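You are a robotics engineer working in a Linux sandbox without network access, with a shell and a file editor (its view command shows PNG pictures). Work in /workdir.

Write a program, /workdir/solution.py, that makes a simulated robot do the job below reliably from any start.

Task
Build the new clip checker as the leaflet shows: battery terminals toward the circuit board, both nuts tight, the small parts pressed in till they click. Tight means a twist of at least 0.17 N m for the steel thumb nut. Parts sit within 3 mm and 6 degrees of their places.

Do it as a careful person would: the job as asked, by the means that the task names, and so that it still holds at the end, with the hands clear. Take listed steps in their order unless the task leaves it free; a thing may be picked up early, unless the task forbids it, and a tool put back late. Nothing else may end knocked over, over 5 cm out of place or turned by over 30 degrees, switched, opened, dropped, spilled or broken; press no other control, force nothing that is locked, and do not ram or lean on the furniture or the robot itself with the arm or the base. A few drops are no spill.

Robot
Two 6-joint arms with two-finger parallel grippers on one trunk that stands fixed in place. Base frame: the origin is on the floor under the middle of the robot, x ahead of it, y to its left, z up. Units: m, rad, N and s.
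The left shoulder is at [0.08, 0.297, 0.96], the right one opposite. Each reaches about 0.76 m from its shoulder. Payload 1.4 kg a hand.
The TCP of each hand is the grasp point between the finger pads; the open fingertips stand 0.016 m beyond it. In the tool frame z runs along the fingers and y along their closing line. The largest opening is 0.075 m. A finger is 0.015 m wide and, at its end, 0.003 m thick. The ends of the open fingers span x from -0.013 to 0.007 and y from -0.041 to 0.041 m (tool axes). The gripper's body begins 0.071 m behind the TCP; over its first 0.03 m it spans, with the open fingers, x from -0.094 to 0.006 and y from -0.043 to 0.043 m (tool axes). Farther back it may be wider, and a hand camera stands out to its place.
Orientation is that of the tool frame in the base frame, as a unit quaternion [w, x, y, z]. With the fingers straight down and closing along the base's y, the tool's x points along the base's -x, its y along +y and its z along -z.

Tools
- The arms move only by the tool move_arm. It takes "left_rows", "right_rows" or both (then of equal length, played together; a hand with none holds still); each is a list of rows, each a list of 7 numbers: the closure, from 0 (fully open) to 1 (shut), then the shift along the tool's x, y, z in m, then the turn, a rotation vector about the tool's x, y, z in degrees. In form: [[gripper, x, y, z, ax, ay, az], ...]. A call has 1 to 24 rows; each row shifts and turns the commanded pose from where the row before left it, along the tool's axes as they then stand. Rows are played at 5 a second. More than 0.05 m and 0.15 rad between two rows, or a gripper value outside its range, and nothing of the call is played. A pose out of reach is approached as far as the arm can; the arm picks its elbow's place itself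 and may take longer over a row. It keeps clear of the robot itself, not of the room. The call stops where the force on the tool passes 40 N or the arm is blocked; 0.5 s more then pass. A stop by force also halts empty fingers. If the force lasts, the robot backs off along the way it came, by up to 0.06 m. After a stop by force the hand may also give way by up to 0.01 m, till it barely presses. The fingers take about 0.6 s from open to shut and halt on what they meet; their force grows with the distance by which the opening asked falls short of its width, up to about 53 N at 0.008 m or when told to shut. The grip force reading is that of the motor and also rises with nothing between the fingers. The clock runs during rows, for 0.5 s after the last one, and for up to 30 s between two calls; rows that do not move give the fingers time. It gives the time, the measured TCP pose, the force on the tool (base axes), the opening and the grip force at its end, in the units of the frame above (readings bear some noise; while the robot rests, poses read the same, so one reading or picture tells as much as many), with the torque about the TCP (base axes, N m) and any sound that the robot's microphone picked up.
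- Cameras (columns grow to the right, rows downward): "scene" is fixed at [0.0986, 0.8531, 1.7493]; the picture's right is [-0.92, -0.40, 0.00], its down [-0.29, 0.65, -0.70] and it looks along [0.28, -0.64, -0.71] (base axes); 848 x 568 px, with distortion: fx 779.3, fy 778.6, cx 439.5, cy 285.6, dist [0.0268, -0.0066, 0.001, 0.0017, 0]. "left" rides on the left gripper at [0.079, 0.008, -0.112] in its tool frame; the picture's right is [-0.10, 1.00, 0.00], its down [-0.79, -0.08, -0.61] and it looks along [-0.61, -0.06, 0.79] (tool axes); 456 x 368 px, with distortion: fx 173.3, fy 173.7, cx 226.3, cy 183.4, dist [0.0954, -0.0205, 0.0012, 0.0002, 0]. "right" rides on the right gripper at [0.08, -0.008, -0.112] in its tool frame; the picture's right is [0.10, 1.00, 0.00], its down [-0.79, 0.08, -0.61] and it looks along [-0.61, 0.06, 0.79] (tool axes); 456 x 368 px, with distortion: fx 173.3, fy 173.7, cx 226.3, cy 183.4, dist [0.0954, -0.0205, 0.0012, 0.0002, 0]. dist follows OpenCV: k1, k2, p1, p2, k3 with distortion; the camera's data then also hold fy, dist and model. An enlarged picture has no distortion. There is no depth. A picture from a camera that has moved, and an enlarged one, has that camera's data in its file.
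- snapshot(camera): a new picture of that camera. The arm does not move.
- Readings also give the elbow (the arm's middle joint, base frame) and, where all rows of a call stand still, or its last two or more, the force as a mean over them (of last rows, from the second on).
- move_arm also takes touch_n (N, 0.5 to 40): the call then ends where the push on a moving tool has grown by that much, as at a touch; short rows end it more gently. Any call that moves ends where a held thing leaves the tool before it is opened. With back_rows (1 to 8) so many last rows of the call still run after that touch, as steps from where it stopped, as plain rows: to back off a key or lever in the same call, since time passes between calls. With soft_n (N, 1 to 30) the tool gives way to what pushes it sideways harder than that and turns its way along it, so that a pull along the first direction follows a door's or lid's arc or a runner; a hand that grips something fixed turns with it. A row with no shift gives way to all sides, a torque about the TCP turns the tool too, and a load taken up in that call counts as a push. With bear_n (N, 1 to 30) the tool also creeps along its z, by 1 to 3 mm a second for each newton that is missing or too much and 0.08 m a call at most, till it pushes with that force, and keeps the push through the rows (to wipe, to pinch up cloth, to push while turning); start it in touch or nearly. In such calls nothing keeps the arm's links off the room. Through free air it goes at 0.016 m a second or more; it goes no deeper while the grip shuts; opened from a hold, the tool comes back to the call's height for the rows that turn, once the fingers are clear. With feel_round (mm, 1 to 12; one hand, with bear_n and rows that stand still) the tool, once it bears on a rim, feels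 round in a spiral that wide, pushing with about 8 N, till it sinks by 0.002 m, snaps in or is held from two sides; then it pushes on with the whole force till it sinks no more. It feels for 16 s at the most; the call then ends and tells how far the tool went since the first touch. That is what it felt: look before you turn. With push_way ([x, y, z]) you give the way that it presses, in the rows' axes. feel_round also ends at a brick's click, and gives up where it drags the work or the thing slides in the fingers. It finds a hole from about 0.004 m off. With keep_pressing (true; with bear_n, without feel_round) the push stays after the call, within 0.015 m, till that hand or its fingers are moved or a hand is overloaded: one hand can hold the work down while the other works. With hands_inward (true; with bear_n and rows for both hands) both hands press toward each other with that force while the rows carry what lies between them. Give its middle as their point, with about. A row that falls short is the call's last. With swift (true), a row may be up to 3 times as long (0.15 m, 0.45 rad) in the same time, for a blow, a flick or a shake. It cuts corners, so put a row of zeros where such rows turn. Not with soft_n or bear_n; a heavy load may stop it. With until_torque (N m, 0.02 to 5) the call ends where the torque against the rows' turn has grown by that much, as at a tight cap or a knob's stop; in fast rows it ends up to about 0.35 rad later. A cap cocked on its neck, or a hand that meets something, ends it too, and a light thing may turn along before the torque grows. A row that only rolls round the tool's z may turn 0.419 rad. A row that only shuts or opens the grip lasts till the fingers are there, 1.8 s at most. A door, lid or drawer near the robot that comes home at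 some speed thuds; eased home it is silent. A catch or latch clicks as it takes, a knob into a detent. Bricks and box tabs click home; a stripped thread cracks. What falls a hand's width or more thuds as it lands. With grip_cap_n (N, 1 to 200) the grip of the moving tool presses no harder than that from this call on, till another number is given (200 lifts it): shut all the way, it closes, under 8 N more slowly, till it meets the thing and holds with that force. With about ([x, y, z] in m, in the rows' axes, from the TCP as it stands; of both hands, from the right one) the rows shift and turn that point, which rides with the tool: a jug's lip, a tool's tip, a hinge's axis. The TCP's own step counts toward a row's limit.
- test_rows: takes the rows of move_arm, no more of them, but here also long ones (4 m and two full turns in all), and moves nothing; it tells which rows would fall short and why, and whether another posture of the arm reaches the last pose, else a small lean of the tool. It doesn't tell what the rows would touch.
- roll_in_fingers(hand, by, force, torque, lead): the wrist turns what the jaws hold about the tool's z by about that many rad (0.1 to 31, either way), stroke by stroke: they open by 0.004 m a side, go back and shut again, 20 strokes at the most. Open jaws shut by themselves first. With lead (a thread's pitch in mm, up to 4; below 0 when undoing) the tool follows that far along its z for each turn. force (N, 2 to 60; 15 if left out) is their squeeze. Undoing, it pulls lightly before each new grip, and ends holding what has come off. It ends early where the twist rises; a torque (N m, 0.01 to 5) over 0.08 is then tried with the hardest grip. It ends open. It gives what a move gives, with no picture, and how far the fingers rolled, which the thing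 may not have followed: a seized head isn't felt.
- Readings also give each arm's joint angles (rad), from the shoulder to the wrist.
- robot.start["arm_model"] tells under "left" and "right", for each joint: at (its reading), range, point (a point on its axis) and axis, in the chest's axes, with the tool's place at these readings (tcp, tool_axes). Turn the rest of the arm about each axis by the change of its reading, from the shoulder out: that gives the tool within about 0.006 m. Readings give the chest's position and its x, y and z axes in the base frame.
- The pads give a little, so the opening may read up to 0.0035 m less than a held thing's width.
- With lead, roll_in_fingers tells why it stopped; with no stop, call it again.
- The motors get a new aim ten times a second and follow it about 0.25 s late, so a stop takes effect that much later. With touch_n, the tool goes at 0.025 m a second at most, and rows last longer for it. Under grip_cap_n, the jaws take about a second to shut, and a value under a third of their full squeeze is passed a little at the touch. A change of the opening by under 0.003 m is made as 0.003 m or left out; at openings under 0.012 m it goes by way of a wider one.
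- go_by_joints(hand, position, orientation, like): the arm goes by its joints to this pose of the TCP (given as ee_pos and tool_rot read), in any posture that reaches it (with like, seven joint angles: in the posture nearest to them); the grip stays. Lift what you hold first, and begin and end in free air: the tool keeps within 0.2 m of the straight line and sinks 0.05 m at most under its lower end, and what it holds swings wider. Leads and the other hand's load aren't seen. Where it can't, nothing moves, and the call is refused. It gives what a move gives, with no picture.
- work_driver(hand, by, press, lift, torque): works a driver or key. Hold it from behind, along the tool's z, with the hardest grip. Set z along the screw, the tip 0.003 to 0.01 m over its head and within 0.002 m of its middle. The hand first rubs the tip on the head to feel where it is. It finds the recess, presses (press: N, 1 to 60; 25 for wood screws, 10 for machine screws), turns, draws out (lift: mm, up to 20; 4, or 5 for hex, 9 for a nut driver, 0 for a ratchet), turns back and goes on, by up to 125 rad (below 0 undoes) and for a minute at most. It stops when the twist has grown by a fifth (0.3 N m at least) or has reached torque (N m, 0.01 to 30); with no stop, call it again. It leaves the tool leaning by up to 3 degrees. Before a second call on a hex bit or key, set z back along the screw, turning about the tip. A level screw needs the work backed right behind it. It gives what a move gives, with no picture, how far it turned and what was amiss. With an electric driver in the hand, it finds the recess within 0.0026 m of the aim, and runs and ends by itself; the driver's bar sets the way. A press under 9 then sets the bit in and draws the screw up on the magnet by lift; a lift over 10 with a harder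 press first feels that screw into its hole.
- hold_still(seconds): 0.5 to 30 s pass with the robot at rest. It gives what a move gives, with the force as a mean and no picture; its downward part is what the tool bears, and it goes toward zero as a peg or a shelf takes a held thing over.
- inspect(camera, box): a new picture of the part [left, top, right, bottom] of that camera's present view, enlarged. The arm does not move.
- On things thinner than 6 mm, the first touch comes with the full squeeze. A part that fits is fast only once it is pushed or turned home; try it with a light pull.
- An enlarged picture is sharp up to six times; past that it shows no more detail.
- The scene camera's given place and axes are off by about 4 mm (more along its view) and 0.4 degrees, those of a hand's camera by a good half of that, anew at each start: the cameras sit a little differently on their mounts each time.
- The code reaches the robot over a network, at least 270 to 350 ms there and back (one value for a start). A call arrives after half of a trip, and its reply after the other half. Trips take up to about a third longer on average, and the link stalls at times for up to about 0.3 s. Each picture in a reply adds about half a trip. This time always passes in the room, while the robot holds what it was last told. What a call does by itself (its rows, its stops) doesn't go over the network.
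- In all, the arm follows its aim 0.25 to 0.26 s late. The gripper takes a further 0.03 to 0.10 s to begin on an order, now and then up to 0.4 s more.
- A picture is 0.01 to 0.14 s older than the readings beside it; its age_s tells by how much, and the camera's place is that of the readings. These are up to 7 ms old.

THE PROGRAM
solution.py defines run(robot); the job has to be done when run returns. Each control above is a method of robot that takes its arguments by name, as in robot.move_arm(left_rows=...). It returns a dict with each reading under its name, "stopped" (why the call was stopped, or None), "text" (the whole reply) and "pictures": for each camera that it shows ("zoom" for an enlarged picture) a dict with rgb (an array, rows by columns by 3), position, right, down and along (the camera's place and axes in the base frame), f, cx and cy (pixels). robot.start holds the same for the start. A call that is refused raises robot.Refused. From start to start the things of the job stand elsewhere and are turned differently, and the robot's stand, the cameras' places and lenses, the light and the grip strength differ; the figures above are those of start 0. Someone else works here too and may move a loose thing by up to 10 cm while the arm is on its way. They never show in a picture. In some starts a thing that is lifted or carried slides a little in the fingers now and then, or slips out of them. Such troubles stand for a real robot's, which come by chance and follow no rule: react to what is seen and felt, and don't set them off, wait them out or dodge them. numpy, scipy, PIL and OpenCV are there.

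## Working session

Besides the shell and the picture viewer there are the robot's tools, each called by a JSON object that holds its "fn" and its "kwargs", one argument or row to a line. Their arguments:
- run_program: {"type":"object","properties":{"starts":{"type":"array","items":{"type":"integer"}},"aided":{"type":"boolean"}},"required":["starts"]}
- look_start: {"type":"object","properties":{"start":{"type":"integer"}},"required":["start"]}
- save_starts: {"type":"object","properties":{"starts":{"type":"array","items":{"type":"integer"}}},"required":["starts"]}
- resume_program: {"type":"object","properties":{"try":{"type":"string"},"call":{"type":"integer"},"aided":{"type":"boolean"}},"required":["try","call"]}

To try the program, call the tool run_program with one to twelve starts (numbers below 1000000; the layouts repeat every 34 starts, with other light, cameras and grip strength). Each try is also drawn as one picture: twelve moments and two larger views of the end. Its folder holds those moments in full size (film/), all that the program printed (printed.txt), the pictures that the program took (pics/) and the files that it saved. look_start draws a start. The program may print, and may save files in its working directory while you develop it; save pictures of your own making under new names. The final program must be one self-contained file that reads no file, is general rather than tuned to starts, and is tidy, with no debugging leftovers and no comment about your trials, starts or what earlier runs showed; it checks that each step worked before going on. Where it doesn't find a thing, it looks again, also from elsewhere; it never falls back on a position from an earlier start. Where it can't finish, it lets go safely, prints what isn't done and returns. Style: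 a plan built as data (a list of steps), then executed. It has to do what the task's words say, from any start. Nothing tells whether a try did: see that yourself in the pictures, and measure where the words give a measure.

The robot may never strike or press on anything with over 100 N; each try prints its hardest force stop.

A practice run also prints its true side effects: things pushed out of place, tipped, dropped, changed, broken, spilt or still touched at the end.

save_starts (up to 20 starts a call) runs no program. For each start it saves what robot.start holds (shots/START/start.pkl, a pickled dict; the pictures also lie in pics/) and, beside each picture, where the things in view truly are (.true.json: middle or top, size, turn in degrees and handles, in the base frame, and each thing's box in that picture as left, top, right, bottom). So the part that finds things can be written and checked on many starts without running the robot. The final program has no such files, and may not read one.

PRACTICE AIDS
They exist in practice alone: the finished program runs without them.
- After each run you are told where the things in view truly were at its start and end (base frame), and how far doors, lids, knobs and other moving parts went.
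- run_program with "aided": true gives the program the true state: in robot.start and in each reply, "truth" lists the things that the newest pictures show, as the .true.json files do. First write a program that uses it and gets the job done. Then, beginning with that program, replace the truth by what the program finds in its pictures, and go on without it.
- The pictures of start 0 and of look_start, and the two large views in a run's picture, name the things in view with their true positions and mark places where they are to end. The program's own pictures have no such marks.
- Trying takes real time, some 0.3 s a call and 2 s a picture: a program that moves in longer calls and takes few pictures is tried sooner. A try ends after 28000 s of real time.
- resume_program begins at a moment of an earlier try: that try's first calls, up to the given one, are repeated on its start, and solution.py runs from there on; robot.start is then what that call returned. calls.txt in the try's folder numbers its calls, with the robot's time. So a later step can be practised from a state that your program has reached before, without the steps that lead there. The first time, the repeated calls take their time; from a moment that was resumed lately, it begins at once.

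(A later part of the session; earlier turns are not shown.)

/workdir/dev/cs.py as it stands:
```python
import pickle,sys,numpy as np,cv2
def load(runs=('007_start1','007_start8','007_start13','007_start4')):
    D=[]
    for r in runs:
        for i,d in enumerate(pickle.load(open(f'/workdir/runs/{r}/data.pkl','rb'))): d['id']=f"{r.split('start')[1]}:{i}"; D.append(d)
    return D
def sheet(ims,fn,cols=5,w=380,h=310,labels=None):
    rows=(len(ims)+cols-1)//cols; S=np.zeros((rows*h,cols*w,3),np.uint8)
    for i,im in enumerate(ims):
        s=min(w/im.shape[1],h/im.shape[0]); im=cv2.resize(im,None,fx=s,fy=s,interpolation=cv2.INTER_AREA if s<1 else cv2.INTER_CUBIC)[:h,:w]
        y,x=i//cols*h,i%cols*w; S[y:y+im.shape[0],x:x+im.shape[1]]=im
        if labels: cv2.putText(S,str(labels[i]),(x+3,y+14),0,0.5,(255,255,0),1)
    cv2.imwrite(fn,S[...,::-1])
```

```bash
cd /workdir/dev; cat src/e_bench.py src/f_moving.py
```

```text
# ---------------------------------------------------------------- The parts and the bench

HALF_TURN = [np.eye(3), rot(2, np.pi)]
SPINS = list(rot(2, np.arange(24) * 15 * DEG))
UPRIGHT, ON_END, ON_SIDE, UPSIDE_DOWN = np.eye(3), rot(1, np.pi / 2), rot(0, np.pi / 2), rot(1, np.pi)
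ANY_FACE = [UPRIGHT, ON_END, ON_SIDE, UPSIDE_DOWN]


@dataclass(eq=False)
class Kind:
    """A sort of part: its shape and tint, the turns that leave it as it was, and the faces it can rest on.

    The fingers take it by a box of the size grip about grip_at (mm), and stay above floor (mm) if it has one.
    """
    shape: Shape
    tint: tuple
    symmetry: list
    rests: list
    grip: tuple
    grip_at: tuple = (0, 0, 0)
    floor: float = None
    squeeze: float = 30

    @property
    def round(self):
        return len(self.symmetry) >= len(SPINS)

    def tint_miss(self, tint):
        """How far a tint is from this kind's, which glare may pale."""
        return norm(tint - np.linspace(0.45, 1.05, 13)[:, None] * self.tint, axis=1).min()

    @cached_property
    def look_alikes(self):
        """The turns about the part's middle that change how it lies, but hardly its outline."""
        size, middle = self.shape.high - self.shape.low, shift(*(self.shape.high + self.shape.low) / 2)
        turns = Rotation.create_group('O').as_matrix().round()
        turns = sorted((R for R in turns if abs(abs(R) @ size - size).max() < 3.5 * MM), key=lambda R: -np.trace(R))
        return middle @ pose(self.distinct(turns)) @ inv(middle)

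    def distinct(self, turns):
        """Those of the turns that the part's symmetry does not make the same as an earlier one."""
        found = {}
        for R in turns:
            alike = (R @ np.array(self.symmetry))[:, :, 2 * self.round:].round(3)
            found.setdefault(min(tuple(S.ravel()) for S in alike), R)
        return np.array(list(found.values()))

    def resembles(self, other):
        return self.tint == other.tint and abs(self.shape.radius - other.shape.radius) < 5 * MM

    def nearest(self, T, wanted):
        """Of the poses that look like T, the one that is turned least from wanted."""
        alike = T @ pose(self.symmetry)
        T = alike[np.argmax(np.sum(alike[:, :3, :3] * wanted[:3, :3], (1, 2)))]
        return nudge(pose(wanted[:3, :3], T[:3, 3]), np.r_[0, 0, 0, swing(wanted[:3, 2], T[:3, 2])]) if self.round else T

    @lru_cache(None)
    def orientations(self, step, tilts=()):
        """All distinct ways to lie on a face or tilted from it by one of the tilts, step degrees apart."""
        leans = [np.eye(3)] + [rot(axis, sign * tilt * DEG) for tilt in tilts
                               for axis, sign in ([(1, 1), (1, -1)] if self.round else grid([0, 1], [1, -1]))]
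        return self.distinct(rot(2, yaw * DEG) @ lean @ rest
                             for lean, rest, yaw in itertools.product(leans, self.rests, np.arange(0, 360, step)))

    def levelled(self, T, within):
        """The pose turned to lie flat on a face, if it is within so many degrees of that."""
        ups = np.array([rest[2] @ alike for rest in self.rests for alike in self.symmetry])
        up = ups[np.argmax(ups @ T[2, :3])]
        if self.round and abs(up[2]) < 0.5:
            up = unit(T[2, :3] * (1, 1, 0))
        turn = swing(T[:3, :3] @ up, UP)
        return nudge(T, np.r_[0, 0, 0, turn]) if norm(turn) < within * DEG else None

    def resting(self, R, place, level):
        """Poses with these orientations over a place, with their lowest point on a level."""
        return pose(R, np.r_[place[:2], level] - UP * (R[..., 2, :] @ self.shape.points.T).min(-1)[..., None])


def both_ways(symmetry):
    return symmetry + [R @ rot(0, np.pi) for R in symmetry]


GREY = (0.03, 0.0)
KINDS = {
    'panel': Kind(PANEL, GREY, [UPRIGHT], [UPRIGHT], (37.8, 35.7, 11), (-25, 18, 8.5), floor=4.5, squeeze=45),
    'circuit board': Kind(BOARD, (-0.5, -0.42), [UPRIGHT], [UPRIGHT], (14.8, 21.8, 16.6), (-13.6, 0, 9.9), floor=5),
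    'battery': Kind(BATTERY, GREY, both_ways([UPRIGHT]), [UPRIGHT, ON_SIDE], (46, 26, 17), (-1.5, 0, 0)),
    'ballast': Kind(BALLAST, GREY, both_ways(HALF_TURN), [UPRIGHT, ON_SIDE], (50, 30, 16), squeeze=45),
    'nest': Kind(NEST, (-0.29, 0.23), HALF_TURN, ANY_FACE, (30, 28, 22.6), squeeze=45),
    'nut': Kind(NUT, GREY, SPINS, [UPRIGHT, ON_END, UPSIDE_DOWN], (24.4, 24.4, 9), (0, 0, 2)),
    'rocker': Kind(ROCKER, GREY, HALF_TURN, ANY_FACE, (22, 15, 15), (0, 0, -1.5), squeeze=45),
    'relay': Kind(RELAY, (0.62, -0.88), HALF_TURN, ANY_FACE, (15, 19, 18), squeeze=45),
    'key top': Kind(KEY, (-0.46, 0.56), both_ways(SPINS), [UPRIGHT, ON_END], (18, 18, 15), squeeze=45),
    'buzzer': Kind(BUZZER, GREY, SPINS, [UPRIGHT, ON_END, UPSIDE_DOWN], (16, 16, 15), (0, 0, 0.5), squeeze=45),
    **{colour + ' lens': Kind(LENS, tint, SPINS, [UPRIGHT, ON_END, UPSIDE_DOWN], (14, 14, 13), (0, 0, -1.6), squeeze=45)
       for colour, tint in (('red', (1.2, -0.13)), ('green', (-0.96, -0.63)), ('orange', (0.37, -1.2)))},
}


@dataclass(eq=False)
class Part:
    name: str
    pose: np.ndarray = None
    fitted: bool = False

    @property
    def kind(self):
        return KINDS[self.name]


def slabs(sizes):
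    """Boxes that stand on the table, each from its length, width, top, x and y."""
    return Shape(*[boxed(length, width, [(0, -10), (0, top), (None, top)], x, y) for length, width, top, x, y in sizes])


# Heights of the table and of the mat that carries the case; what stands round the case, in its frame.
TABLE, MAT = 0.740, 0.7497
MAT_SIZE, MAT_MIDDLE = np.array([510, 310]), np.array([0, -45])
WORK_AREA = np.array([[-310, -250], [305, 188]]) * MM
CORNER_BLOCKS = slabs([(36, 13, 13, 75 * i, 66.5 * j) for i, j in grid([-1, 1], [-1, 1])]
                      + [(13, 36, 13, 86.5 * i, 55 * j) for i, j in grid([-1, 1], [-1, 1])])
SURROUNDINGS = slabs([(*MAT_SIZE, 0, *MAT_MIDDLE), (220, 220, 30, -388, -48), (170, 190, 90, -390, -48),
                      (220, 210, 32, 386, -55)] + [(620, 300, 25 * k, 40, 325 + 10 * k) for k in range(1, 14)])
ROBOT_FRONT, ROBOT_TOP, TALLEST_PART = 0.165, 0.95, 0.021


class Relief:
    """The height of everything on the bench, a cell to a millimetre.

    Its layers are exact, grown a little (near), grown more (wide), and high enough for a part anywhere (safe).
    """
    CORNER, CELLS = np.array([-0.2, -0.8]), np.array([1300, 1600])

    def __init__(self, things):
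        self.exact = np.full(self.CELLS, TABLE, np.float32)
        tops = np.concatenate([move(T, shape.quads)[shape.normals @ T[2, :3] > 0.05] for shape, T in things])
        for quad in sorted(tops, key=lambda quad: quad[:, 2].max()):
            cv2.fillConvexPoly(self.exact, self.cells(quad)[:, ::-1].astype(np.int32), float(quad[:, 2].max()))
        self.exact[:int((ROBOT_FRONT - self.CORNER[0]) / MM)] = ROBOT_TOP
        self.near, self.wide = (cv2.dilate(self.exact, cv2.getStructuringElement(cv2.MORPH_ELLIPSE, (n, n)))
                                for n in (5, 13))
        self.safe = np.maximum(self.wide, MAT + TALLEST_PART)

    def cells(self, points):
        return np.clip(((points[..., :2] - self.CORNER) / MM + 0.5).astype(int), 0, self.CELLS - 1)

    def height(self, layer, points):
        cells = self.cells(points)
        return layer[cells[..., 0], cells[..., 1]]

    def gap(self, layer, T, points):
        """How far points, carried by each pose, stay above a layer."""
        points = move(T, points)
        return (points[..., 2] - self.height(layer, points)).min(-1)

    def room(self, arm, tools, opening, layer):
        """The gap under the fingers' ends, by the given layer, and under the rest of the hand, for each pose."""
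        ends, rest = hand_points(round(opening / MM))
        wrists = links(arm.side, inverse(arm.side, tools))[0]
        return self.gap(layer, tools, ends), np.minimum(self.gap(self.wide, tools, rest),
                                                        self.gap(self.wide, wrists, WRIST_MOTORS))


@dataclass
class Bench:
    """What is known of the things on the table."""
    parts: list
    case: np.ndarray = None

    def things(self, without=None):
        loose = [(part.kind.shape, part.pose) for part in self.parts if part.pose is not None and part is not without]
        return [(CASE, self.case)] + loose

    def relief(self, without=None):
        return Relief(self.things(without) + [(CORNER_BLOCKS, self.case), (SURROUNDINGS, self.case)])

    def mat_depth(self, point):
        """How far a point lies inside the mat's rim; below zero outside it."""
        return (MAT_SIZE * MM / 2 - abs(move(inv(self.case), point)[..., :2] - MAT_MIDDLE * MM)).min(-1)

    def level(self, point):
        return np.where(self.mat_depth(point) > 0, MAT, TABLE)
# ---------------------------------------------------------------- Moving about and taking pictures

def leaning(heading, pitch, sideways=0.0):
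    """The tool's axes with its back toward heading and its fingers leaning that way by pitch (degrees)."""
    return rot(2, heading * DEG) @ rot(1, -pitch * DEG) @ rot(0, sideways * DEG) @ DOWN


VIEW_GRID = grid(np.arange(0, 360, 15), np.arange(-40, 46, 12), [-24, -12, 0, 12, 24])
VIEW_AXES = leaning(*VIEW_GRID.T)


class Mover:
    """Moves one arm at a time over the bench, while the other one waits at the side."""

    def __init__(self, robot, bench):
        self.robot, self.bench = robot, bench
        self.arms = [Arm(robot, name) for name in ('left', 'right')]
        self.active = None

    @staticmethod
    def waiting_joints(arm):
        return inverse(arm.side, pose(leaning(50 * arm.side, 0), (0.22, 0.55 * arm.side, 1.0)))

    def activate(self, arm):
        """Makes this arm, or none, the only one over the bench."""
        if self.active not in (None, arm):
            self.travel(self.active, self.waiting_joints(self.active))
        self.active = arm

    def travel(self, arm, goal, load=None, margin=12 * MM):
        """Goes to the joint angles goal, over whatever is in the way. load is a part and its pose in the tool."""
        self.activate(arm)
        relief = self.bench.relief(load and load[0])
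        if not arm.in_step:
            arm.glide(shift(z=0.03) @ arm.pose)
            arm.jump(arm.joints)

        def room(tools):
            gaps = [*relief.room(arm, tools, max(arm.opening, 0), relief.safe)]
            return np.min(gaps + ([relief.gap(relief.safe, tools @ load[1], load[0].kind.shape.bulk)] if load else []), 0)

        along = np.linspace(0, 1, int(abs(goal - arm.joints) @ (0.5, 0.4, 0.4, 0.25, 0.2, 0.12) / (7 * MM)) + 3)
        line = arm.joints + along[:, None] * (goal - arm.joints)
        tools = arm.true_pose(line)
        lack, way = margin - room(tools), line
        for extra in np.arange(0, 0.1, 0.015) if lack.max() > 0 else ():
            first = max(lack[0], 0) + np.arange(0, 0.25, 0.005)
            last = np.maximum(((lack[1:] - first[:, None] * (1 - along[1:])) / along[1:]).max(1), 0)
            k = np.argmin(first + last)
            lift = first[k] + (last[k] - first[k]) * along + extra
            way = np.clip(arm.joints_for(shift(z=lift) @ tools), LOW + 0.01, HIGH - 0.01)
            if room(arm.true_pose(way)).min() > 0.6 * margin:
                break
        else:
            if lack.max() > 0:
                raise Trouble(f'no free way for the {arm.name} arm')
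        for stretch in (np.array([line[0], way[0]]), way, np.array([way[-1], goal])):
            if np.ptp(stretch, axis=0).max() > 0.003:
                arm.sweep(stretch)

    def viewpoints(self, arm, relief, point, distance, toward, aims):
        """Joint angles that show a point from a direction near toward, and their costs; the best come first."""
        rays = np.c_[-np.sin(np.array(aims) * DEG), np.zeros(len(aims)), np.cos(np.array(aims) * DEG)]
        axes = np.repeat(VIEW_AXES, len(aims), 0)
        back = -np.einsum('nij,nj->ni', axes, np.tile(rays, (len(VIEW_AXES), 1)))
        tools = pose(axes, point + distance * back - axes @ arm.eye[:3, 3])
        q = arm.rough_joints(tools)
        cost = (np.arccos(np.clip(back @ toward, -1, 1)) / (12 * DEG)) ** 2 + 0.5 * abs(q - arm.joints).sum(1)
        cost += 2 * (1 + axes[:, 2, 2]) + 4 * np.maximum(0.8 - q[:, 2], 0)
        order = np.nonzero(leeway(q) > 0.06)[0]
        order = order[np.argsort(cost[order])][:400]
        sight = point + np.arange(0.015, distance, 0.004)[:, None] * back[order, None]
        free = (sight[..., 2] - relief.height(relief.wide, sight)).min(1) > 0
        order = order[free & (np.min(relief.room(arm, tools[order], WIDEST, relief.safe), 0) > 13 * MM)]
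        return arm.joints_for(tools[order]), cost[order]

    def view(self, point, radius, distance, toward=UP, arms=None, part=None, aims=(6, 13, 20)):
        """Takes a picture of a point, from the best place that an arm can reach."""
        relief, options = self.bench.relief(part), []
        for arm, farther in itertools.product(arms or self.arms, (0, 0.04)):
            q, cost = self.viewpoints(arm, relief, point, distance + farther, toward, aims)
            if len(q):
                options.append((cost[0] + 50 * farther + (arm is not self.active) - 8 * point[1] * arm.side, arm, q[0]))
        if not options:
            raise Trouble('no arm can look there')
        _, arm, q = min(options, key=lambda option: option[0])
        self.travel(arm, q)
        arm.open_to(WIDEST)
        return self.picture(arm, point, radius, part)

    def picture(self, arm, point, radius, part=None):
        """A picture that knows what hides the given part in it."""
        picture = arm.picture(point, radius)
        near = [thing for thing in self.bench.things(part) if norm(thing[1][:3, 3] - point) < 0.06 + thing[0].radius]
        picture.hide_behind(near + [(fingers(arm.opening), arm.pose)])
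        return picture
```

```bash
cd /workdir/dev; cat src/g_finding.py; cat build.py devtools.py x_survey.py
```

```text
# ---------------------------------------------------------------- Finding the case and the parts

class Finder(Mover):
    """Finds out where the case and the parts truly are."""

    def find_case(self, arm):
        """Looks over the table from above till the case shows."""
        for place in [(0.46, 0.05), (0.46, -0.08), (0.46, 0.2), (0.58, 0.05), (0.35, 0.05)]:
            heading = np.arctan2(place[1] - 0.3 * arm.side, place[0]) / DEG
            axes = leaning(heading, 22)
            eye = np.r_[place, MAT] + 0.38 * (leaning(heading, 32) @ -UP)
            arm.jump(np.clip(arm.joints_for(pose(axes, eye - axes @ arm.eye[:3, 3])), LOW + 0.05, HIGH - 0.05))
            self.active = arm
            picture = arm.picture(np.r_[place, MAT], 0.17)
            guesses = [pose(rot(2, yaw * DEG), (place[0] + x, place[1] + y, MAT))
                       for x, y, yaw in grid([-0.08, 0, 0.08], [-0.08, 0, 0.08], np.arange(0, 360, 6))]
            spread = deviation(15, 5)
            fit = locate(CASE, guesses, [picture], 0.05, spread, 12)[0]
            fit = polish(CASE, fit, [picture], spread, deviation(2, 2), 10)
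            trace_fit('case', CASE, fit, [picture])  # dev
            if fit.share > 0.36 and fit.length > 900:
                heading = fit.pose[:3, 0]
                return pose(rot(2, np.arctan2(heading[1], heading[0])), np.r_[fit.pose[:2, 3], MAT])
        raise Trouble('the case is nowhere to be seen')

    def calibration_postures(self, arm, count):
        """Postures that show the case and differ as much as they can, in the order of a short tour."""
        relief, middle = self.bench.relief(), self.bench.case[:3, 3] + 0.02 * UP
        towards = [unit(np.r_[x, y, 2.2]) for x, y in grid([-1, 0, 1], [-1, 0, 1])]
        q = np.concatenate([self.viewpoints(arm, relief, middle, distance, toward, (10, 17))[0]
                            for distance in (0.23, 0.3) for toward in towards])
        tools = arm.true_pose(q)
        q = q[(np.min(relief.room(arm, tools, WIDEST, relief.wide), 0) > 0.04) & (tools[:, 2, 3] > MAT + 0.085)
              & ((tools @ arm.eye)[:, 2, 3] > MAT + 0.18)]
        chosen = [arm.joints]
        for _ in range(count):
            chosen.append(q[np.argmax(norm((q[:, None] - chosen) * (2, 1, 1, 1, 2, 0.7), axis=2).min(1))])
        tour = [chosen.pop(0)]
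        while chosen:
            tour.append(chosen.pop(np.argmin(abs(np.array(chosen) - tour[-1]).max(1))))
        return tour[1:]

    def calibrate(self, arm, anchored):
        """Learns how an arm's readings are off, from pictures of the case in many postures."""
        bench, shots, sightings = self.bench, [], []
        for q in self.calibration_postures(arm, 11):
            self.travel(arm, q)
            if not shots:
                arm.find_fingers()
            picture = arm.picture(bench.case[:3, 3] + 0.02 * UP, 0.13 if len(sightings) < 2 else 0.105)
            picture.hide_behind([(fingers(arm.opening), arm.pose)])
            shots.append((picture, arm.joints, arm.ordered - arm.joints, arm.opening))
            turns = [-4, -2, 0, 2, 4] if len(sightings) < 2 else [-1.5, 0, 1.5]
            guesses = [nudge(bench.case, np.r_[0, 0, 0, turn * DEG]) for turn in grid(turns, turns, turns)]
            spread = deviation(15, 5)
            fit = locate(CASE, guesses, [picture], 0.05, spread, 4)[0]
            fit = polish(CASE, fit, [picture], spread, deviation(1, 1.5), 8)
            if fit.share > 0.35:
                sightings.append((*shots[-1][1:3], picture.view @ fit.pose))
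                bench.case = arm.calibrate(sightings, bench.case, anchored)
        for _ in range(2):
            sightings, tones = [], []
            for picture, q, lag, opening in shots:
                tool = arm.true_pose(q, lag)
                picture.stand(tool @ arm.eye)
                picture.hide_behind([(fingers(opening), tool)])
                fit = refine(CASE, bench.case, [picture], deviation(5, 2), reaches=(5, 3, 3))
                fit = polish(CASE, fit, [picture], deviation(5, 2), deviation(0.7, 0.5), 2)
                if fit.share > 0.35:
                    sightings.append((q, lag, picture.view @ fit.pose))
                    tones.append(picture.colour(move(fit.pose, 0.8 * CASE.points), 70))
            if len(sightings) < 7:
                raise Trouble(f'the {arm.name} camera does not show the case well')
            bench.case = arm.calibrate(sightings, bench.case, anchored)
        arm.white = np.median(tones, 0)
        trace('calibrated', arm.name, len(sightings), 'rms', arm.residual.std(0) * 1e3, 'faults', arm.faults * 1e3, 'mount', offset(arm.given_eye, arm.eye) * 1e3, 'case', bench.case[:3, 3] * 1e3, 'worst', abs(arm.residual[:, :3]).max(1) * 1e3)  # dev

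    def get_bearings(self):
        for arm in self.arms:
            arm.jump(self.waiting_joints(arm))
            arm.open_to(WIDEST)
        self.bench.case = self.find_case(self.arms[0])
        for arm in self.arms:
            self.calibrate(arm, anchored=arm is not self.arms[0])

    def survey_places(self):
        (u0, v0), (u1, v1) = WORK_AREA
        us, vs = np.linspace(u0, u1, 11)[1::2], np.linspace(v0, v1, 9)[1::2]
        return move(self.bench.case, np.array([(u, v, 0.005) for k, u in enumerate(us) for v in vs[::(-1) ** k]]))

    def guesses(self, kind, spot, step, tilts):
        """Poses in which a part may lie at a spot: flat, or also tilted where the mat's rim is near."""
        depth = self.bench.mat_depth(spot) / (kind.shape.radius + 4 * MM)
        level = TABLE + (MAT - TABLE) * np.clip(0.6 + depth, 0, 1)
        return kind.resting(kind.orientations(step, tilts if abs(depth) < 1 else ()), spot, level)

    def open_spots(self, tiles, known):
        """Spots of the work area that none of the known things explains; those in a tile's middle come first."""
        relief = Relief(known)
        spots = [(norm(tile.project(spot) / tile.size - 0.5), spot) for tile in tiles for spot in tile.spots
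                 if tile.shows(spot, 3 * MM) and relief.height(relief.wide, spot) < MAT]
        spots = np.array([spot for _, spot in sorted(spots, key=lambda pair: pair[0])]).reshape(-1, 3)
        places = move(inv(self.bench.case), spots)[:, :2]
        return spots[((places > WORK_AREA[0]) & (places < WORK_AREA[1])).all(1)]

    def matches(self, name, spots, tiles):
        """Rough fits of a kind of part near those of the spots that have its colour."""
        kind, done = KINDS[name], []
        radius = kind.shape.radius
        around = np.c_[grid([-1, 0, 1], [-1, 0, 1]), np.zeros(9)]
        for spot in spots:
            if any(norm(spot - other) < np.clip(0.6 * radius, 8 * MM, 25 * MM) for other in done):
                continue
            pictures = sorted((tile for tile in tiles if tile.shows(spot, 3 * MM)),
                              key=lambda tile: abs(tile.project(spot) / tile.size - 0.5).max())[:2]
            if min(kind.tint_miss(pictures[0].tint(spot + 5 * MM * aside + 2 * MM * around)) for aside in around) > 0.16:
                continue
            done.append(spot)
            guesses = self.guesses(kind, spot, 5 if radius > 0.06 else 10 if radius > 0.025 else 15, (30,) * kind.round)
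            spread, reach = deviation((5, 5, 3), 10 if radius < 0.06 else 4), 0.25 * radius + min(0.8 * radius, 25 * MM)
            fit = locate(kind.shape, guesses, pictures, reach, spread, 3, slack=2 * MM)[0]
            miss = min(kind.tint_miss(picture.tint(move(fit.pose, 0.7 * kind.shape.points))) for picture in pictures)
            trace_match(name, fit, miss, pictures)  # dev
            if fit.share > 0.33 and miss < 0.14:
                yield name, fit

    def leads(self, parts, tiles, duds):
        """The likeliest place for each of the parts, as names and poses; large parts are looked for first."""
        known, leads = self.bench.things() + [(CORNER_BLOCKS, self.bench.case)], []
        for least, most in ((0.06, 1), (0.04, 0.06), (0.02, 0.04), (0, 0.02)):
            names = [part.name for part in parts if least < part.kind.shape.radius <= most]
            spots = self.open_spots(tiles, known) if names else []
            found = [match for name in dict.fromkeys(names) for match in self.matches(name, spots, tiles)]
            for name, fit in sorted(found, key=lambda match: -match[1].worth * match[1].share):
                others = [(shape, T) for shape, T in known if shape is not CORNER_BLOCKS]
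                others += [(shape, T) for shape, T in duds if shape is KINDS[name].shape]
                if name in names and all(norm((fit.pose - T)[:2, 3]) > shape.high[:2].min() + 5 * MM for shape, T in others):
                    names.remove(name)
                    leads.append((name, fit.pose))
                    known.append((KINDS[name].shape, fit.pose))
                    trace('lead', name, f'{fit.share:.2f}', fit.pose[:3, 3] * 1e3)  # dev
        return leads

    def close_view(self, kind, T, pictures):
        """Adds a close picture of a part, from above or from another side than the last one."""
        point, radius = T[:3, 3], kind.shape.radius
        toward, arms = UP, None
        if pictures:
            heading = np.arctan2(point[1] - 0.3 * self.active.side, point[0])
            sides = rot(2, heading + np.array([-2.2, 2.2, -1.2, 1.2, np.pi])) @ unit(np.array([0.7, 0, 1]))
            taken = unit(np.array([picture.camera[:3, 3] for picture in pictures]) - point)
            toward, arms = sides[np.argmin((sides @ taken.T).max(1))], [self.active]
        pictures.append(self.view(point, radius + 16 * MM, 0.17 + 0.4 * radius, toward, arms))

    def close_fits(self, kind, spot, pictures):
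        """Fits of the different ways in which a part may lie in close pictures, best first."""
        shape = kind.shape
        guesses = self.guesses(kind, spot, 4 if shape.radius > 0.04 else 10, (18, 36, 54) if kind.round else
                               (18,) * (shape.radius < 0.04))
        options = dict(spread=deviation((5, 5, 3), 10 if shape.radius < 0.06 else 4), slack=0.6 * MM)
        fit = locate(shape, guesses, pictures, 12 * MM, keep=10, **options)[0]
        fits = []
        for flip in kind.look_alikes[:1 if shape.radius > 0.04 else None]:
            start = refine(shape, fit.pose @ flip, pictures, **options)
            fits.append(polish(shape, start, pictures, jolt=deviation(0.5, 0.05 / shape.radius), tries=5, **options))
        return sorted(fits, key=lambda fit: -fit.worth)

    def set_down(self, kind, fit, pictures):
        """The pose of a fit, made to lie flat on the mat or table if it nearly does."""
        astride = abs(self.bench.mat_depth(fit.pose[:3, 3])) < kind.shape.radius + 3 * MM
        flat = kind.levelled(fit.pose, (2.5 if astride else 6) * min(1, 0.03 / kind.shape.radius))
        if flat is None:
            return fit.pose
        lowest = move(flat, kind.shape.points)[:, 2].min()
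        level = min(MAT, TABLE, key=lambda level: abs(level - lowest)) if astride else self.bench.level(flat[:3, 3])
        flat = shift(z=level - lowest) @ flat
        return refine(kind.shape, flat, pictures, deviation((3, 3, 0.3), (0.01, 0.01, 4)), slack=0.6 * MM).pose

    def examine(self, parts, name, T):
        """Looks closely at a lead. Gives the one of the parts that lies there, with its pose set, or None."""
        pictures = []
        for _ in range(2):
            self.close_view(KINDS[name], T, pictures)
        rivals = {part.name: part for part in parts if part.kind.resembles(KINDS[name])}
        fits = {part: self.close_fits(part.kind, T[:3, 3], pictures) for part in rivals.values()}
        part = max(fits, key=lambda part: fits[part][0].share * fits[part][0].worth)
        ways = fits[part]
        while len(ways) > 1 and ways[1].share > 0.93 * ways[0].share and len(pictures) < 4:
            self.close_view(part.kind, ways[0].pose, pictures)
            ways = self.close_fits(part.kind, ways[0].pose[:3, 3], pictures)
        trace_fit(part.name, part.kind.shape, ways[0], pictures, 'lead', name, 'ways', np.array([w.share for w in ways[1:4]]), 'rivals', {p.name: round(float(f[0].share), 2) for p, f in fits.items() if p is not part})  # dev
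        if ways[0].share > 0.36:
            part.pose = self.set_down(part.kind, ways[0], pictures)
            return part

    def search(self, parts, places):
        """Looks over these places for the parts. Gives those that are still missing."""
        missing, duds, tiles = list(parts), [], []
        for part in parts:
            part.pose = None
        for place in places:
            with suppress(Trouble):
                tiles.append(self.view(place, 0.083, 0.26))
        for _ in range(3):
            leads = self.leads(missing, tiles, duds)
            for name, T in sorted(leads, key=lambda lead: -lead[1][1, 3] * self.active.side):
                duds.append((KINDS[name].shape, T))
                if any(part.kind.resembles(KINDS[name]) for part in missing):
                    found = self.examine(missing, name, T)
                    missing = [part for part in missing if part is not found]
        return missing
import sys,glob,re
"""build.py [final | tail.py]"""
arg=sys.argv[1] if len(sys.argv)>1 else ''
src='\n\n'.join(open(f).read().strip('\n')+'\n' for f in sorted(glob.glob('/workdir/dev/src/*.py')))
if arg=='final': src=''.join(l for l in src.splitlines(True) if not l.rstrip().endswith('# dev'))
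else:
    src=src.replace("\nMM = 1e-3","\nimport sys; sys.path.insert(0, '/workdir/dev')\nfrom devtools import *\nMM = 1e-3",1)
    open('/workdir/dev/sol.py','w').write(src)
    if arg and arg!='lib': src+='\n\n'+open(arg).read()
compile(src,'solution.py','exec')
if arg!='lib': open('/workdir/solution.py','w').write(src)
print(len(src.splitlines()),'lines')
"""hooks for lines tagged # dev"""
import os,pickle,time,numpy as np,cv2
np.set_printoptions(precision=2,suppress=True,linewidth=250)
STATE=dict(clock=0,calls=0,pics=0,fits=0,t0=time.time(),last=None)
def trace(*a):
    with open('log.txt','a') as f: print(f"[{STATE['clock']:.0f}s c{STATE['calls']}]",*[round(float(x),4) if isinstance(x,(float,np.floating)) else x for x in a],file=f)
def trace_call(arm,reply):
    STATE['clock']=reply['clock']; STATE['calls']+=1; STATE['last']=reply
    extra=[l for l in reply['text'].split('\n') if not l.startswith(('clock','left','right','chest'))]
    if extra or reply['stopped']: trace('  TEXT',extra,reply['stopped'])
def trace_picture(arm,p):
    STATE['pics']+=1; STATE['calls']+=1; p.number=STATE['pics']; p.arm=arm.name
    os.makedirs('seen',exist_ok=True)
    pickle.dump(dict(rgb=p.rgb,f=p.f,centre=p.centre,camera=p.camera,tool=arm.pose,opening=arm.opening,arm=arm.name,white=arm.white,joints=arm.joints,ordered=arm.ordered),open(f'seen/{p.number}.pkl','wb'))
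def overlay(p,items,s=1.5,pad=45):
    im=cv2.resize((255*(p.rgb/255.)**0.7).astype(np.uint8),None,fx=s,fy=s,interpolation=cv2.INTER_CUBIC); allpx=[]
    for k,(sh,T) in enumerate(items):
        px=p.outline(sh,T,4.0)[1]; allpx.append(px)
        for x,y in ((px+0.5)*s-0.5).round().astype(int): im[y:y+2,x:x+2]=[(255,0,255),(255,255,0),(0,255,0)][k%3]
    px=np.concatenate(allpx)*s
    if pad and len(px):
        lo=np.maximum(px.min(0)-pad*s,0).astype(int); hi=(px.max(0)+pad*s).astype(int); im=im[lo[1]:hi[1],lo[0]:hi[0]]
    return im
def trace_fit(tag,shape,fit,pictures,*more):
    STATE['fits']+=1; os.makedirs('fits',exist_ok=True); T=fit.pose
    trace(f"fit{STATE['fits']}",tag,'pics',[p.number for p in pictures],f'share {fit.share:.2f} len {fit.length:.0f} at',(T[:3,3]*1e3).round(1),f'tilt {np.degrees(np.arccos(np.clip(T[2,2],-1,1))):.1f}',*more)
    for k,p in enumerate(pictures): cv2.imwrite(f"fits/{STATE['fits']}_{k}.jpg",overlay(p,[(shape,T)])[...,::-1],[1,93])
MATCHES=[]
def trace_match(name,fit,miss,pictures): MATCHES.append((name,fit,miss,pictures))
def run(robot):
    import traceback
    bench=Bench([Part(n) for n in list(KINDS)+['nut']]); F=Finder(robot,bench)
    try:
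        F.get_bearings(); n=STATE['pics']; trace('cpu',time.process_time())
        missing=F.search(bench.parts,F.survey_places()[::-1])
        trace('done cpu',time.process_time(),'missing',[p.name for p in missing])
        pickle.dump(dict(case=bench.case,first=n+1,last=n+20,white={a.name:a.white for a in F.arms},arms={a.name:(a.faults,a.eye) for a in F.arms},parts=[(p.name,p.pose) for p in bench.parts]),open('survey.pkl','wb'))
    except Exception: trace(traceback.format_exc()); print('failed')
```

```bash
cd /workdir/dev; cat m1.py sv.py t29.py tr.py; echo ----; grep -v "still moving" ../runs/016_start8/log.txt | cut -c1-220 | tail -50
```

```text
import os,sys,time; os.makedirs('/tmp/m',exist_ok=True); os.chdir('/tmp/m'); sys.path.insert(0,'/workdir/dev')
from mock import Mock; import tr
from sol import *
def inspect(self,camera,box):
    d=dict(self.start['pictures'][camera]); C=self.T[camera]@self.mounts[camera]; d.update(position=C[:3,3],right=C[:3,0],down=C[:3,1],along=C[:3,2]); return dict(pictures=dict(zoom=d))
Mock.inspect=inspect
def setup(st):
    m=Mock(st); m.mounts={h:inv(m.T[h])@camera_pose(m.start['pictures'][h]) for h in m.T}; b=Bench([],pose(rot(2,-np.pi/2),[*tr.case_xy(tr.things(st)),MAT])); return m,b
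if __name__=='__main__':
  for st in (6,16,12):
    m,b=setup(st); F=Finder(m,b); t=time.time()
    for a in F.arms: a.jump(F.waiting_joints(a))
    for a in F.arms:
        for q in F.calibration_postures(a,11): F.travel(a,q)
    print(st,'cal rows',m.rows,time.time()-t); out=[]
    for p in F.survey_places()[::-1]:
        pic=F.view(p,0.083,0.26); out.append(F.active.name[0]+str(round(np.degrees(np.arccos(unit(pic.camera[:3,3]-p)[2])))))
    print(' '.join(out),m.rows,time.time()-t)
"""survey data helpers"""
import pickle,glob,sys,time,os
os.environ.setdefault('OMP_NUM_THREADS','1'); os.environ.setdefault('OPENBLAS_NUM_THREADS','1')
os.makedirs('/tmp/m',exist_ok=True); os.chdir('/tmp/m'); sys.path.insert(0,'/workdir/dev')
from sol import *
import tr
from cs import sheet
NAMES={'ballast block':'ballast','block battery':'battery','circuit board':'circuit board','checker panel':'panel','plug-in relay':'relay','buzzer':'buzzer','test nest':'nest','rocker unit':'rocker','test key top':'key top','orange lamp lens':'orange lens','green lamp lens':'green lens','red lamp lens':'red lens','steel thumb nut':'nut'}
RUNS={int(r.split('start')[1]):r for r in sorted(glob.glob('/workdir/runs/01[01]_start*')) if os.path.exists(r+'/survey.pkl')}
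def seen(run,n,white=None):
    d=pickle.load(open(f'{run}/seen/{n}.pkl','rb')); p=Picture(d['rgb'],d['f'],d['centre'],d['camera'],white[d['arm']] if white else d['white']); p.number=n; p.arm=d['arm']; p.tool=d['tool']; p.opening=d['opening']
    p.hand=(fingers(d['opening']),d['tool'])
    return p
def truth(st,case):
    M=case@inv(pose(rot(2,-np.pi/2),[*tr.case_xy(tr.things(st)),MAT]))
    return [(NAMES[t['name']],move(M,np.array(t['centre'],float)),t) for t in tr.parts(st)]
def survey(st):
    S=pickle.load(open(RUNS[st]+'/survey.pkl','rb'))
    return S,[seen(RUNS[st],n,S['white']) for n in range(S['first'],S['last']+1)],truth(st,S['case'])
from sv import *
import re
for run in sorted(glob.glob(f'/workdir/runs/{sys.argv[1]}_start*')):
    st=int(run.split('start')[1])
    if not os.path.exists(run+'/survey.pkl'): continue
    S=pickle.load(open(run+'/survey.pkl','rb')); Tr=truth(st,S['case']); log=open(run+'/log.txt').read(); out=[]
    for name,T in S['parts']:
        if T is None: out.append(name+' LOST'); continue
        kind=KINDS[name]; c=move(T,(kind.shape.low+kind.shape.high)/2); n,x,t=min([a for a in Tr if a[0]==name],key=lambda a:norm(a[1]-c))
        tilt=np.degrees(np.arccos(np.clip(T[2,2],-1,1))); tt=t.get('tilt',0)
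        if name in('key top','battery','ballast'): tilt=min(tilt,180-tilt); tt=min(tt,180-tt)
        m=[l for l in log.split('\n') if re.search(rf'fit\d+ {name} pics',l)]; l=min(m,key=lambda l:norm(np.array(re.search(r' at \[(.*?)\]',l)[1].split(),float)-T[:3,3]*1e3))
        sh=float(re.search(r'share (\S+)',l)[1]); np_=re.search(r'pics \[(.*?)\]',l)[1].count(',')+1; ways=re.search(r'ways \[(.*?)\]',l)[1].split()
        d=(c-x)*1e3
        out.append(f"{name[:3]}{'L' if 'lens' in name else ''} {sh:.2f}/{ways[0] if ways else '-'}{'*'*(np_-2)} d{norm(d[:2]):.0f} z{d[2]:.0f}"+(f' T{tilt:.0f}/{tt}' if abs(tilt-tt)>2.5 else ''))
    print(st,' | '.join(out))
import json,glob
def things(i):
    out=[]
    for c in ('scene','left','right'):
        for t in json.load(open(f'/workdir/shots/{i}/pics/000_{c}.true.json'))['things']:
            if not any(o['name']==t['name'] and o['centre']==t['centre'] for o in out): out.append(t)
    return out

OFF={'checker case':(0,0),'assembly board':(0.045,0),'folded blue t-shirt':(0.06,0.379),'folded green t-shirt':(0.054,0.374),'orange t-shirt':(0.047,-0.371)}
def case_xy(th):
    for t in th:
        if t['name'] in OFF:
            x,y=t['centre'][0]+OFF[t['name']][0],t['centre'][1]+OFF[t['name']][1]
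            return round(round((x-0.457)/0.05)*0.05+0.457,3),round(round((y-0.03)/0.05)*0.05+0.03,3)
PARTS=['ballast block','block battery','circuit board','checker panel','plug-in relay','buzzer','test nest','rocker unit','test key top','orange lamp lens','green lamp lens','red lamp lens','steel thumb nut']
def parts(i): return [t for t in things(i) if t['name'] in PARTS]
def start_no():
    import os
    return int(os.getcwd().split('start')[-1])
----
[0s c1] fit1 case pics [1] share 0.56 len 3889 at [458.8 130.2 749. ] tilt 0.8
[14s c3] fit2 fingers pics [2] share 0.77 len 326 at [350.3 112.  918.3] tilt 135.0
[134s c29] calibrated left 11 rms [0.53 0.34 0.4  2.08 3.06 2.22] faults [  1.15  -0.29   8.89 -28.88   7.87  26.3    0.    -0.93  -6.97 106.74  35.29   0.    -0.39   0.88  -0.    -0.09   0.19  -0.12   0.    -0.     2.55
[154s c32] fit3 fingers pics [14] share 0.67 len 313 at [448.9  61.2 935.6] tilt 155.8
[247s c54] calibrated right 11 rms [0.23 0.27 0.46 2.59 2.11 1.52] faults [ -4.53 -14.82   2.28 -13.35  18.07 -32.72   0.    26.5   -2.69  72.68 109.1   -0.    -2.58  -0.48   0.26  -0.3   -0.    -0.05  -1.63   3.55  -2.5
[247s c54] cpu 24.4859
[406s c96] lead panel 0.62 [453.52 336.56 748.06]
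[406s c96] lead circuit board 0.63 [501.18 -10.11 747.81]
[406s c96] lead ballast 0.66 [246.77  74.47 749.25]
[406s c96] lead battery 0.64 [304.9  141.36 754.65]
[406s c96] lead nest 0.67 [548.74 110.67 758.94]
[406s c96] lead nut 0.56 [293.67 418.87 743.  ]
[406s c96] lead nut 0.55 [267.11 244.75 755.41]
[406s c96] lead relay 0.57 [359.98  -0.04 762.33]
[406s c96] lead key top 0.64 [250.41  26.41 747.6 ]
[406s c96] lead orange lens 0.73 [287.05 -48.08 757.65]
[406s c96] lead rocker 0.57 [351.49 143.1  754.24]
[406s c96] lead buzzer 0.61 [ 591.78 -125.66  747.02]
[406s c96] lead red lens 0.64 [244.38 -62.25 747.3 ]
[406s c96] lead green lens 0.60 [590.2   51.38 743.98]
[472s c108] fit4 nut pics [46, 47, 48, 49] share 0.61 len 324 at [293.5 417.8 748.1] tilt 179.4 lead nut ways [0.59] rivals {'rocker': 0.22, 'buzzer': 0.28}
[492s c113] fit5 panel pics [50, 51] share 0.59 len 2501 at [455.3 337.2 746.9] tilt 0.3 lead panel ways [] rivals {}
[503s c117] fit6 nut pics [52, 53] share 0.74 len 208 at [267.9 244.3 756.9] tilt 0.3 lead nut ways [0.49] rivals {'rocker': 0.21, 'buzzer': 0.22}
[532s c122] fit7 rocker pics [54, 55] share 0.47 len 224 at [353.3 143.9 757.6] tilt 6.1 lead rocker ways [0.39 0.34 0.34] rivals {'buzzer': 0.36}
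[565s c129] fit8 battery pics [56, 57, 58] share 0.60 len 375 at [307.4 141.7 755.5] tilt 1.4 lead battery ways [0.52] rivals {'ballast': 0.42}
[588s c134] fit9 nest pics [59, 60] share 0.61 len 249 at [550.1 113.3 759.1] tilt 0.2 lead nest ways [0.4  0.38 0.28] rivals {}
[611s c140] fit10 ballast pics [61, 62] share 0.58 len 378 at [246.6  70.7 749.7] tilt 14.2 lead ballast ways [] rivals {}
[634s c145] fit11 green lens pics [63, 64] share 0.44 len 87 at [592.4  52.6 747.6] tilt 88.2 lead green lens ways [0.32] rivals {}
[664s c152] fit12 key top pics [65, 66] share 0.72 len 137 at [250.7  25.2 749.1] tilt 0.5 lead key top ways [0.27 0.21] rivals {}
[690s c159] fit13 relay pics [67, 68, 69] share 0.62 len 104 at [360.1  -1.6 757.9] tilt 0.6 lead relay ways [0.41 0.46 0.47] rivals {}
[713s c163] fit14 circuit board pics [70, 71] share 0.60 len 1096 at [502.5 -10.4 750.5] tilt 0.4 lead circuit board ways [] rivals {}
[738s c168] fit15 orange lens pics [72, 73] share 0.61 len 90 at [287.9 -49.6 759.8] tilt 88.0 lead orange lens ways [0.37] rivals {}
[750s c173] fit16 red lens pics [74, 75] share 0.35 len 91 at [247.2 -64.6 745.5] tilt 85.6 lead red lens ways [0.26] rivals {}
[790s c181] fit17 buzzer pics [76, 77] share 0.68 len 96 at [ 593.4 -128.   743.8] tilt 90.8 lead buzzer ways [0.63 0.37 0.31] rivals {}
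[790s c181] done cpu 84.9307 missing ['red lens']
```

View /workdir/dev/leaflet.png

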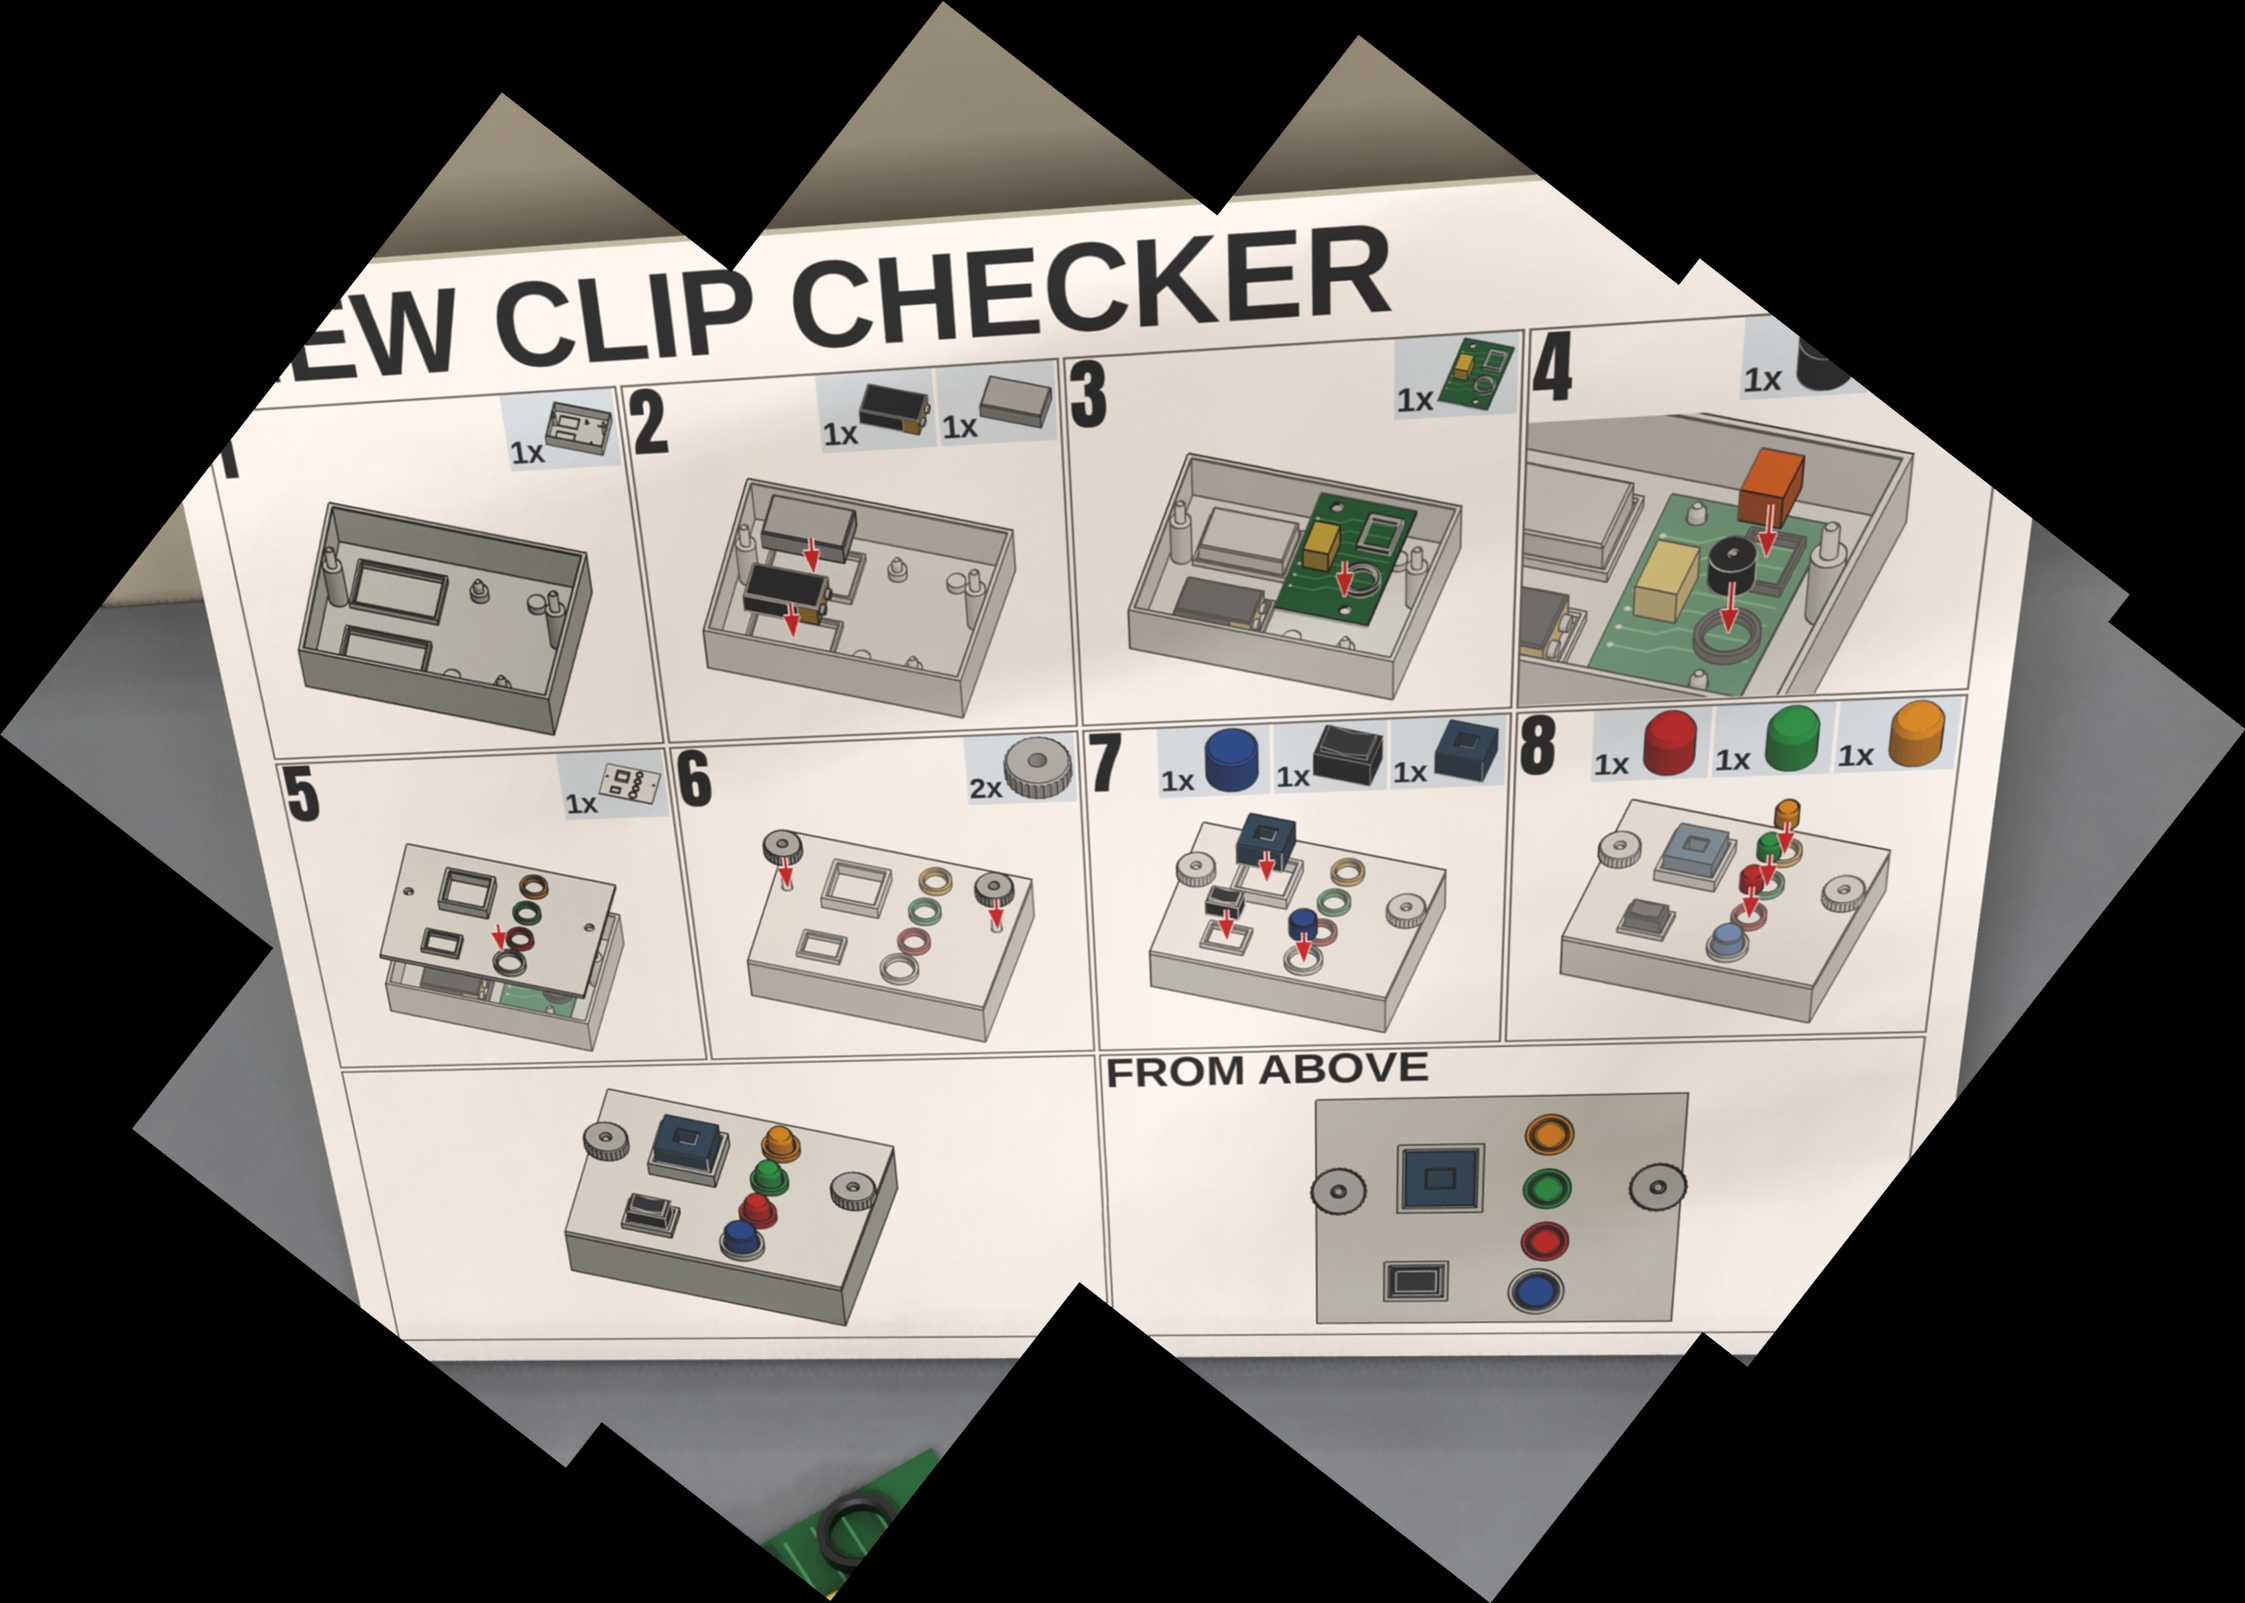

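```bash
cd /workdir/dev; cat cs.py | head -30; python3 - <<'E'
import cv2,numpy as np
ims=[cv2.imread(f'/workdir/runs/016_start8/fits/{n}.jpg') for n in ('16_0','16_1','11_0','11_1','7_0','7_1')]
h=max(i.shape[0] for i in ims)
cv2.imwrite('v.png',np.hstack([np.pad(i,((0,h-i.shape[0]),(0,4),(0,0))) for i in ims]))
E
grep "still moving" ../runs/016_start8/log.txt | awk 'NR%12==0' | head -30
```

```text
import pickle,sys,numpy as np,cv2
def load(runs=('007_start1','007_start8','007_start13','007_start4')):
    D=[]
    for r in runs:
        for i,d in enumerate(pickle.load(open(f'/workdir/runs/{r}/data.pkl','rb'))): d['id']=f"{r.split('start')[1]}:{i}"; D.append(d)
    return D
def sheet(ims,fn,cols=5,w=380,h=310,labels=None):
    rows=(len(ims)+cols-1)//cols; S=np.zeros((rows*h,cols*w,3),np.uint8)
    for i,im in enumerate(ims):
        s=min(w/im.shape[1],h/im.shape[0]); im=cv2.resize(im,None,fx=s,fy=s,interpolation=cv2.INTER_AREA if s<1 else cv2.INTER_CUBIC)[:h,:w]
        y,x=i//cols*h,i%cols*w; S[y:y+im.shape[0],x:x+im.shape[1]]=im
        if labels: cv2.putText(S,str(labels[i]),(x+3,y+14),0,0.5,(255,255,0),1)
    cv2.imwrite(fn,S[...,::-1])
[45s c10]   still moving [ 2.08  0.99 -0.44]
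[98s c22]   still moving [ 1.67 -0.9   0.56]
[134s c28]   still moving [ 0.92 -0.41 -0.93]
[203s c44]   still moving [ 0.85 -0.97 -1.41]
[247s c53]   still moving [ 2.52  0.03 -0.99]
[291s c65]   still moving [ 1.83 -0.03 -0.57]
[331s c73]   still moving [ 1.25 -1.11  0.44]
[382s c89]   still moving [ 2.05 -0.9   0.62]
[477s c109]   still moving [ 1.51  1.09 -0.05]
[532s c121]   still moving [ 0.52 -1.17 -0.44]
[588s c133]   still moving [ 1.09 -1.41 -0.73]
[634s c144]   still moving [ 1.96  0.88 -0.36]
[690s c158]   still moving [ 0.79  1.   -0.16]
[726s c165]   still moving [ 1.28  1.43 -0.28]
[790s c180]   still moving [-0.25  1.47 -0.51]
```

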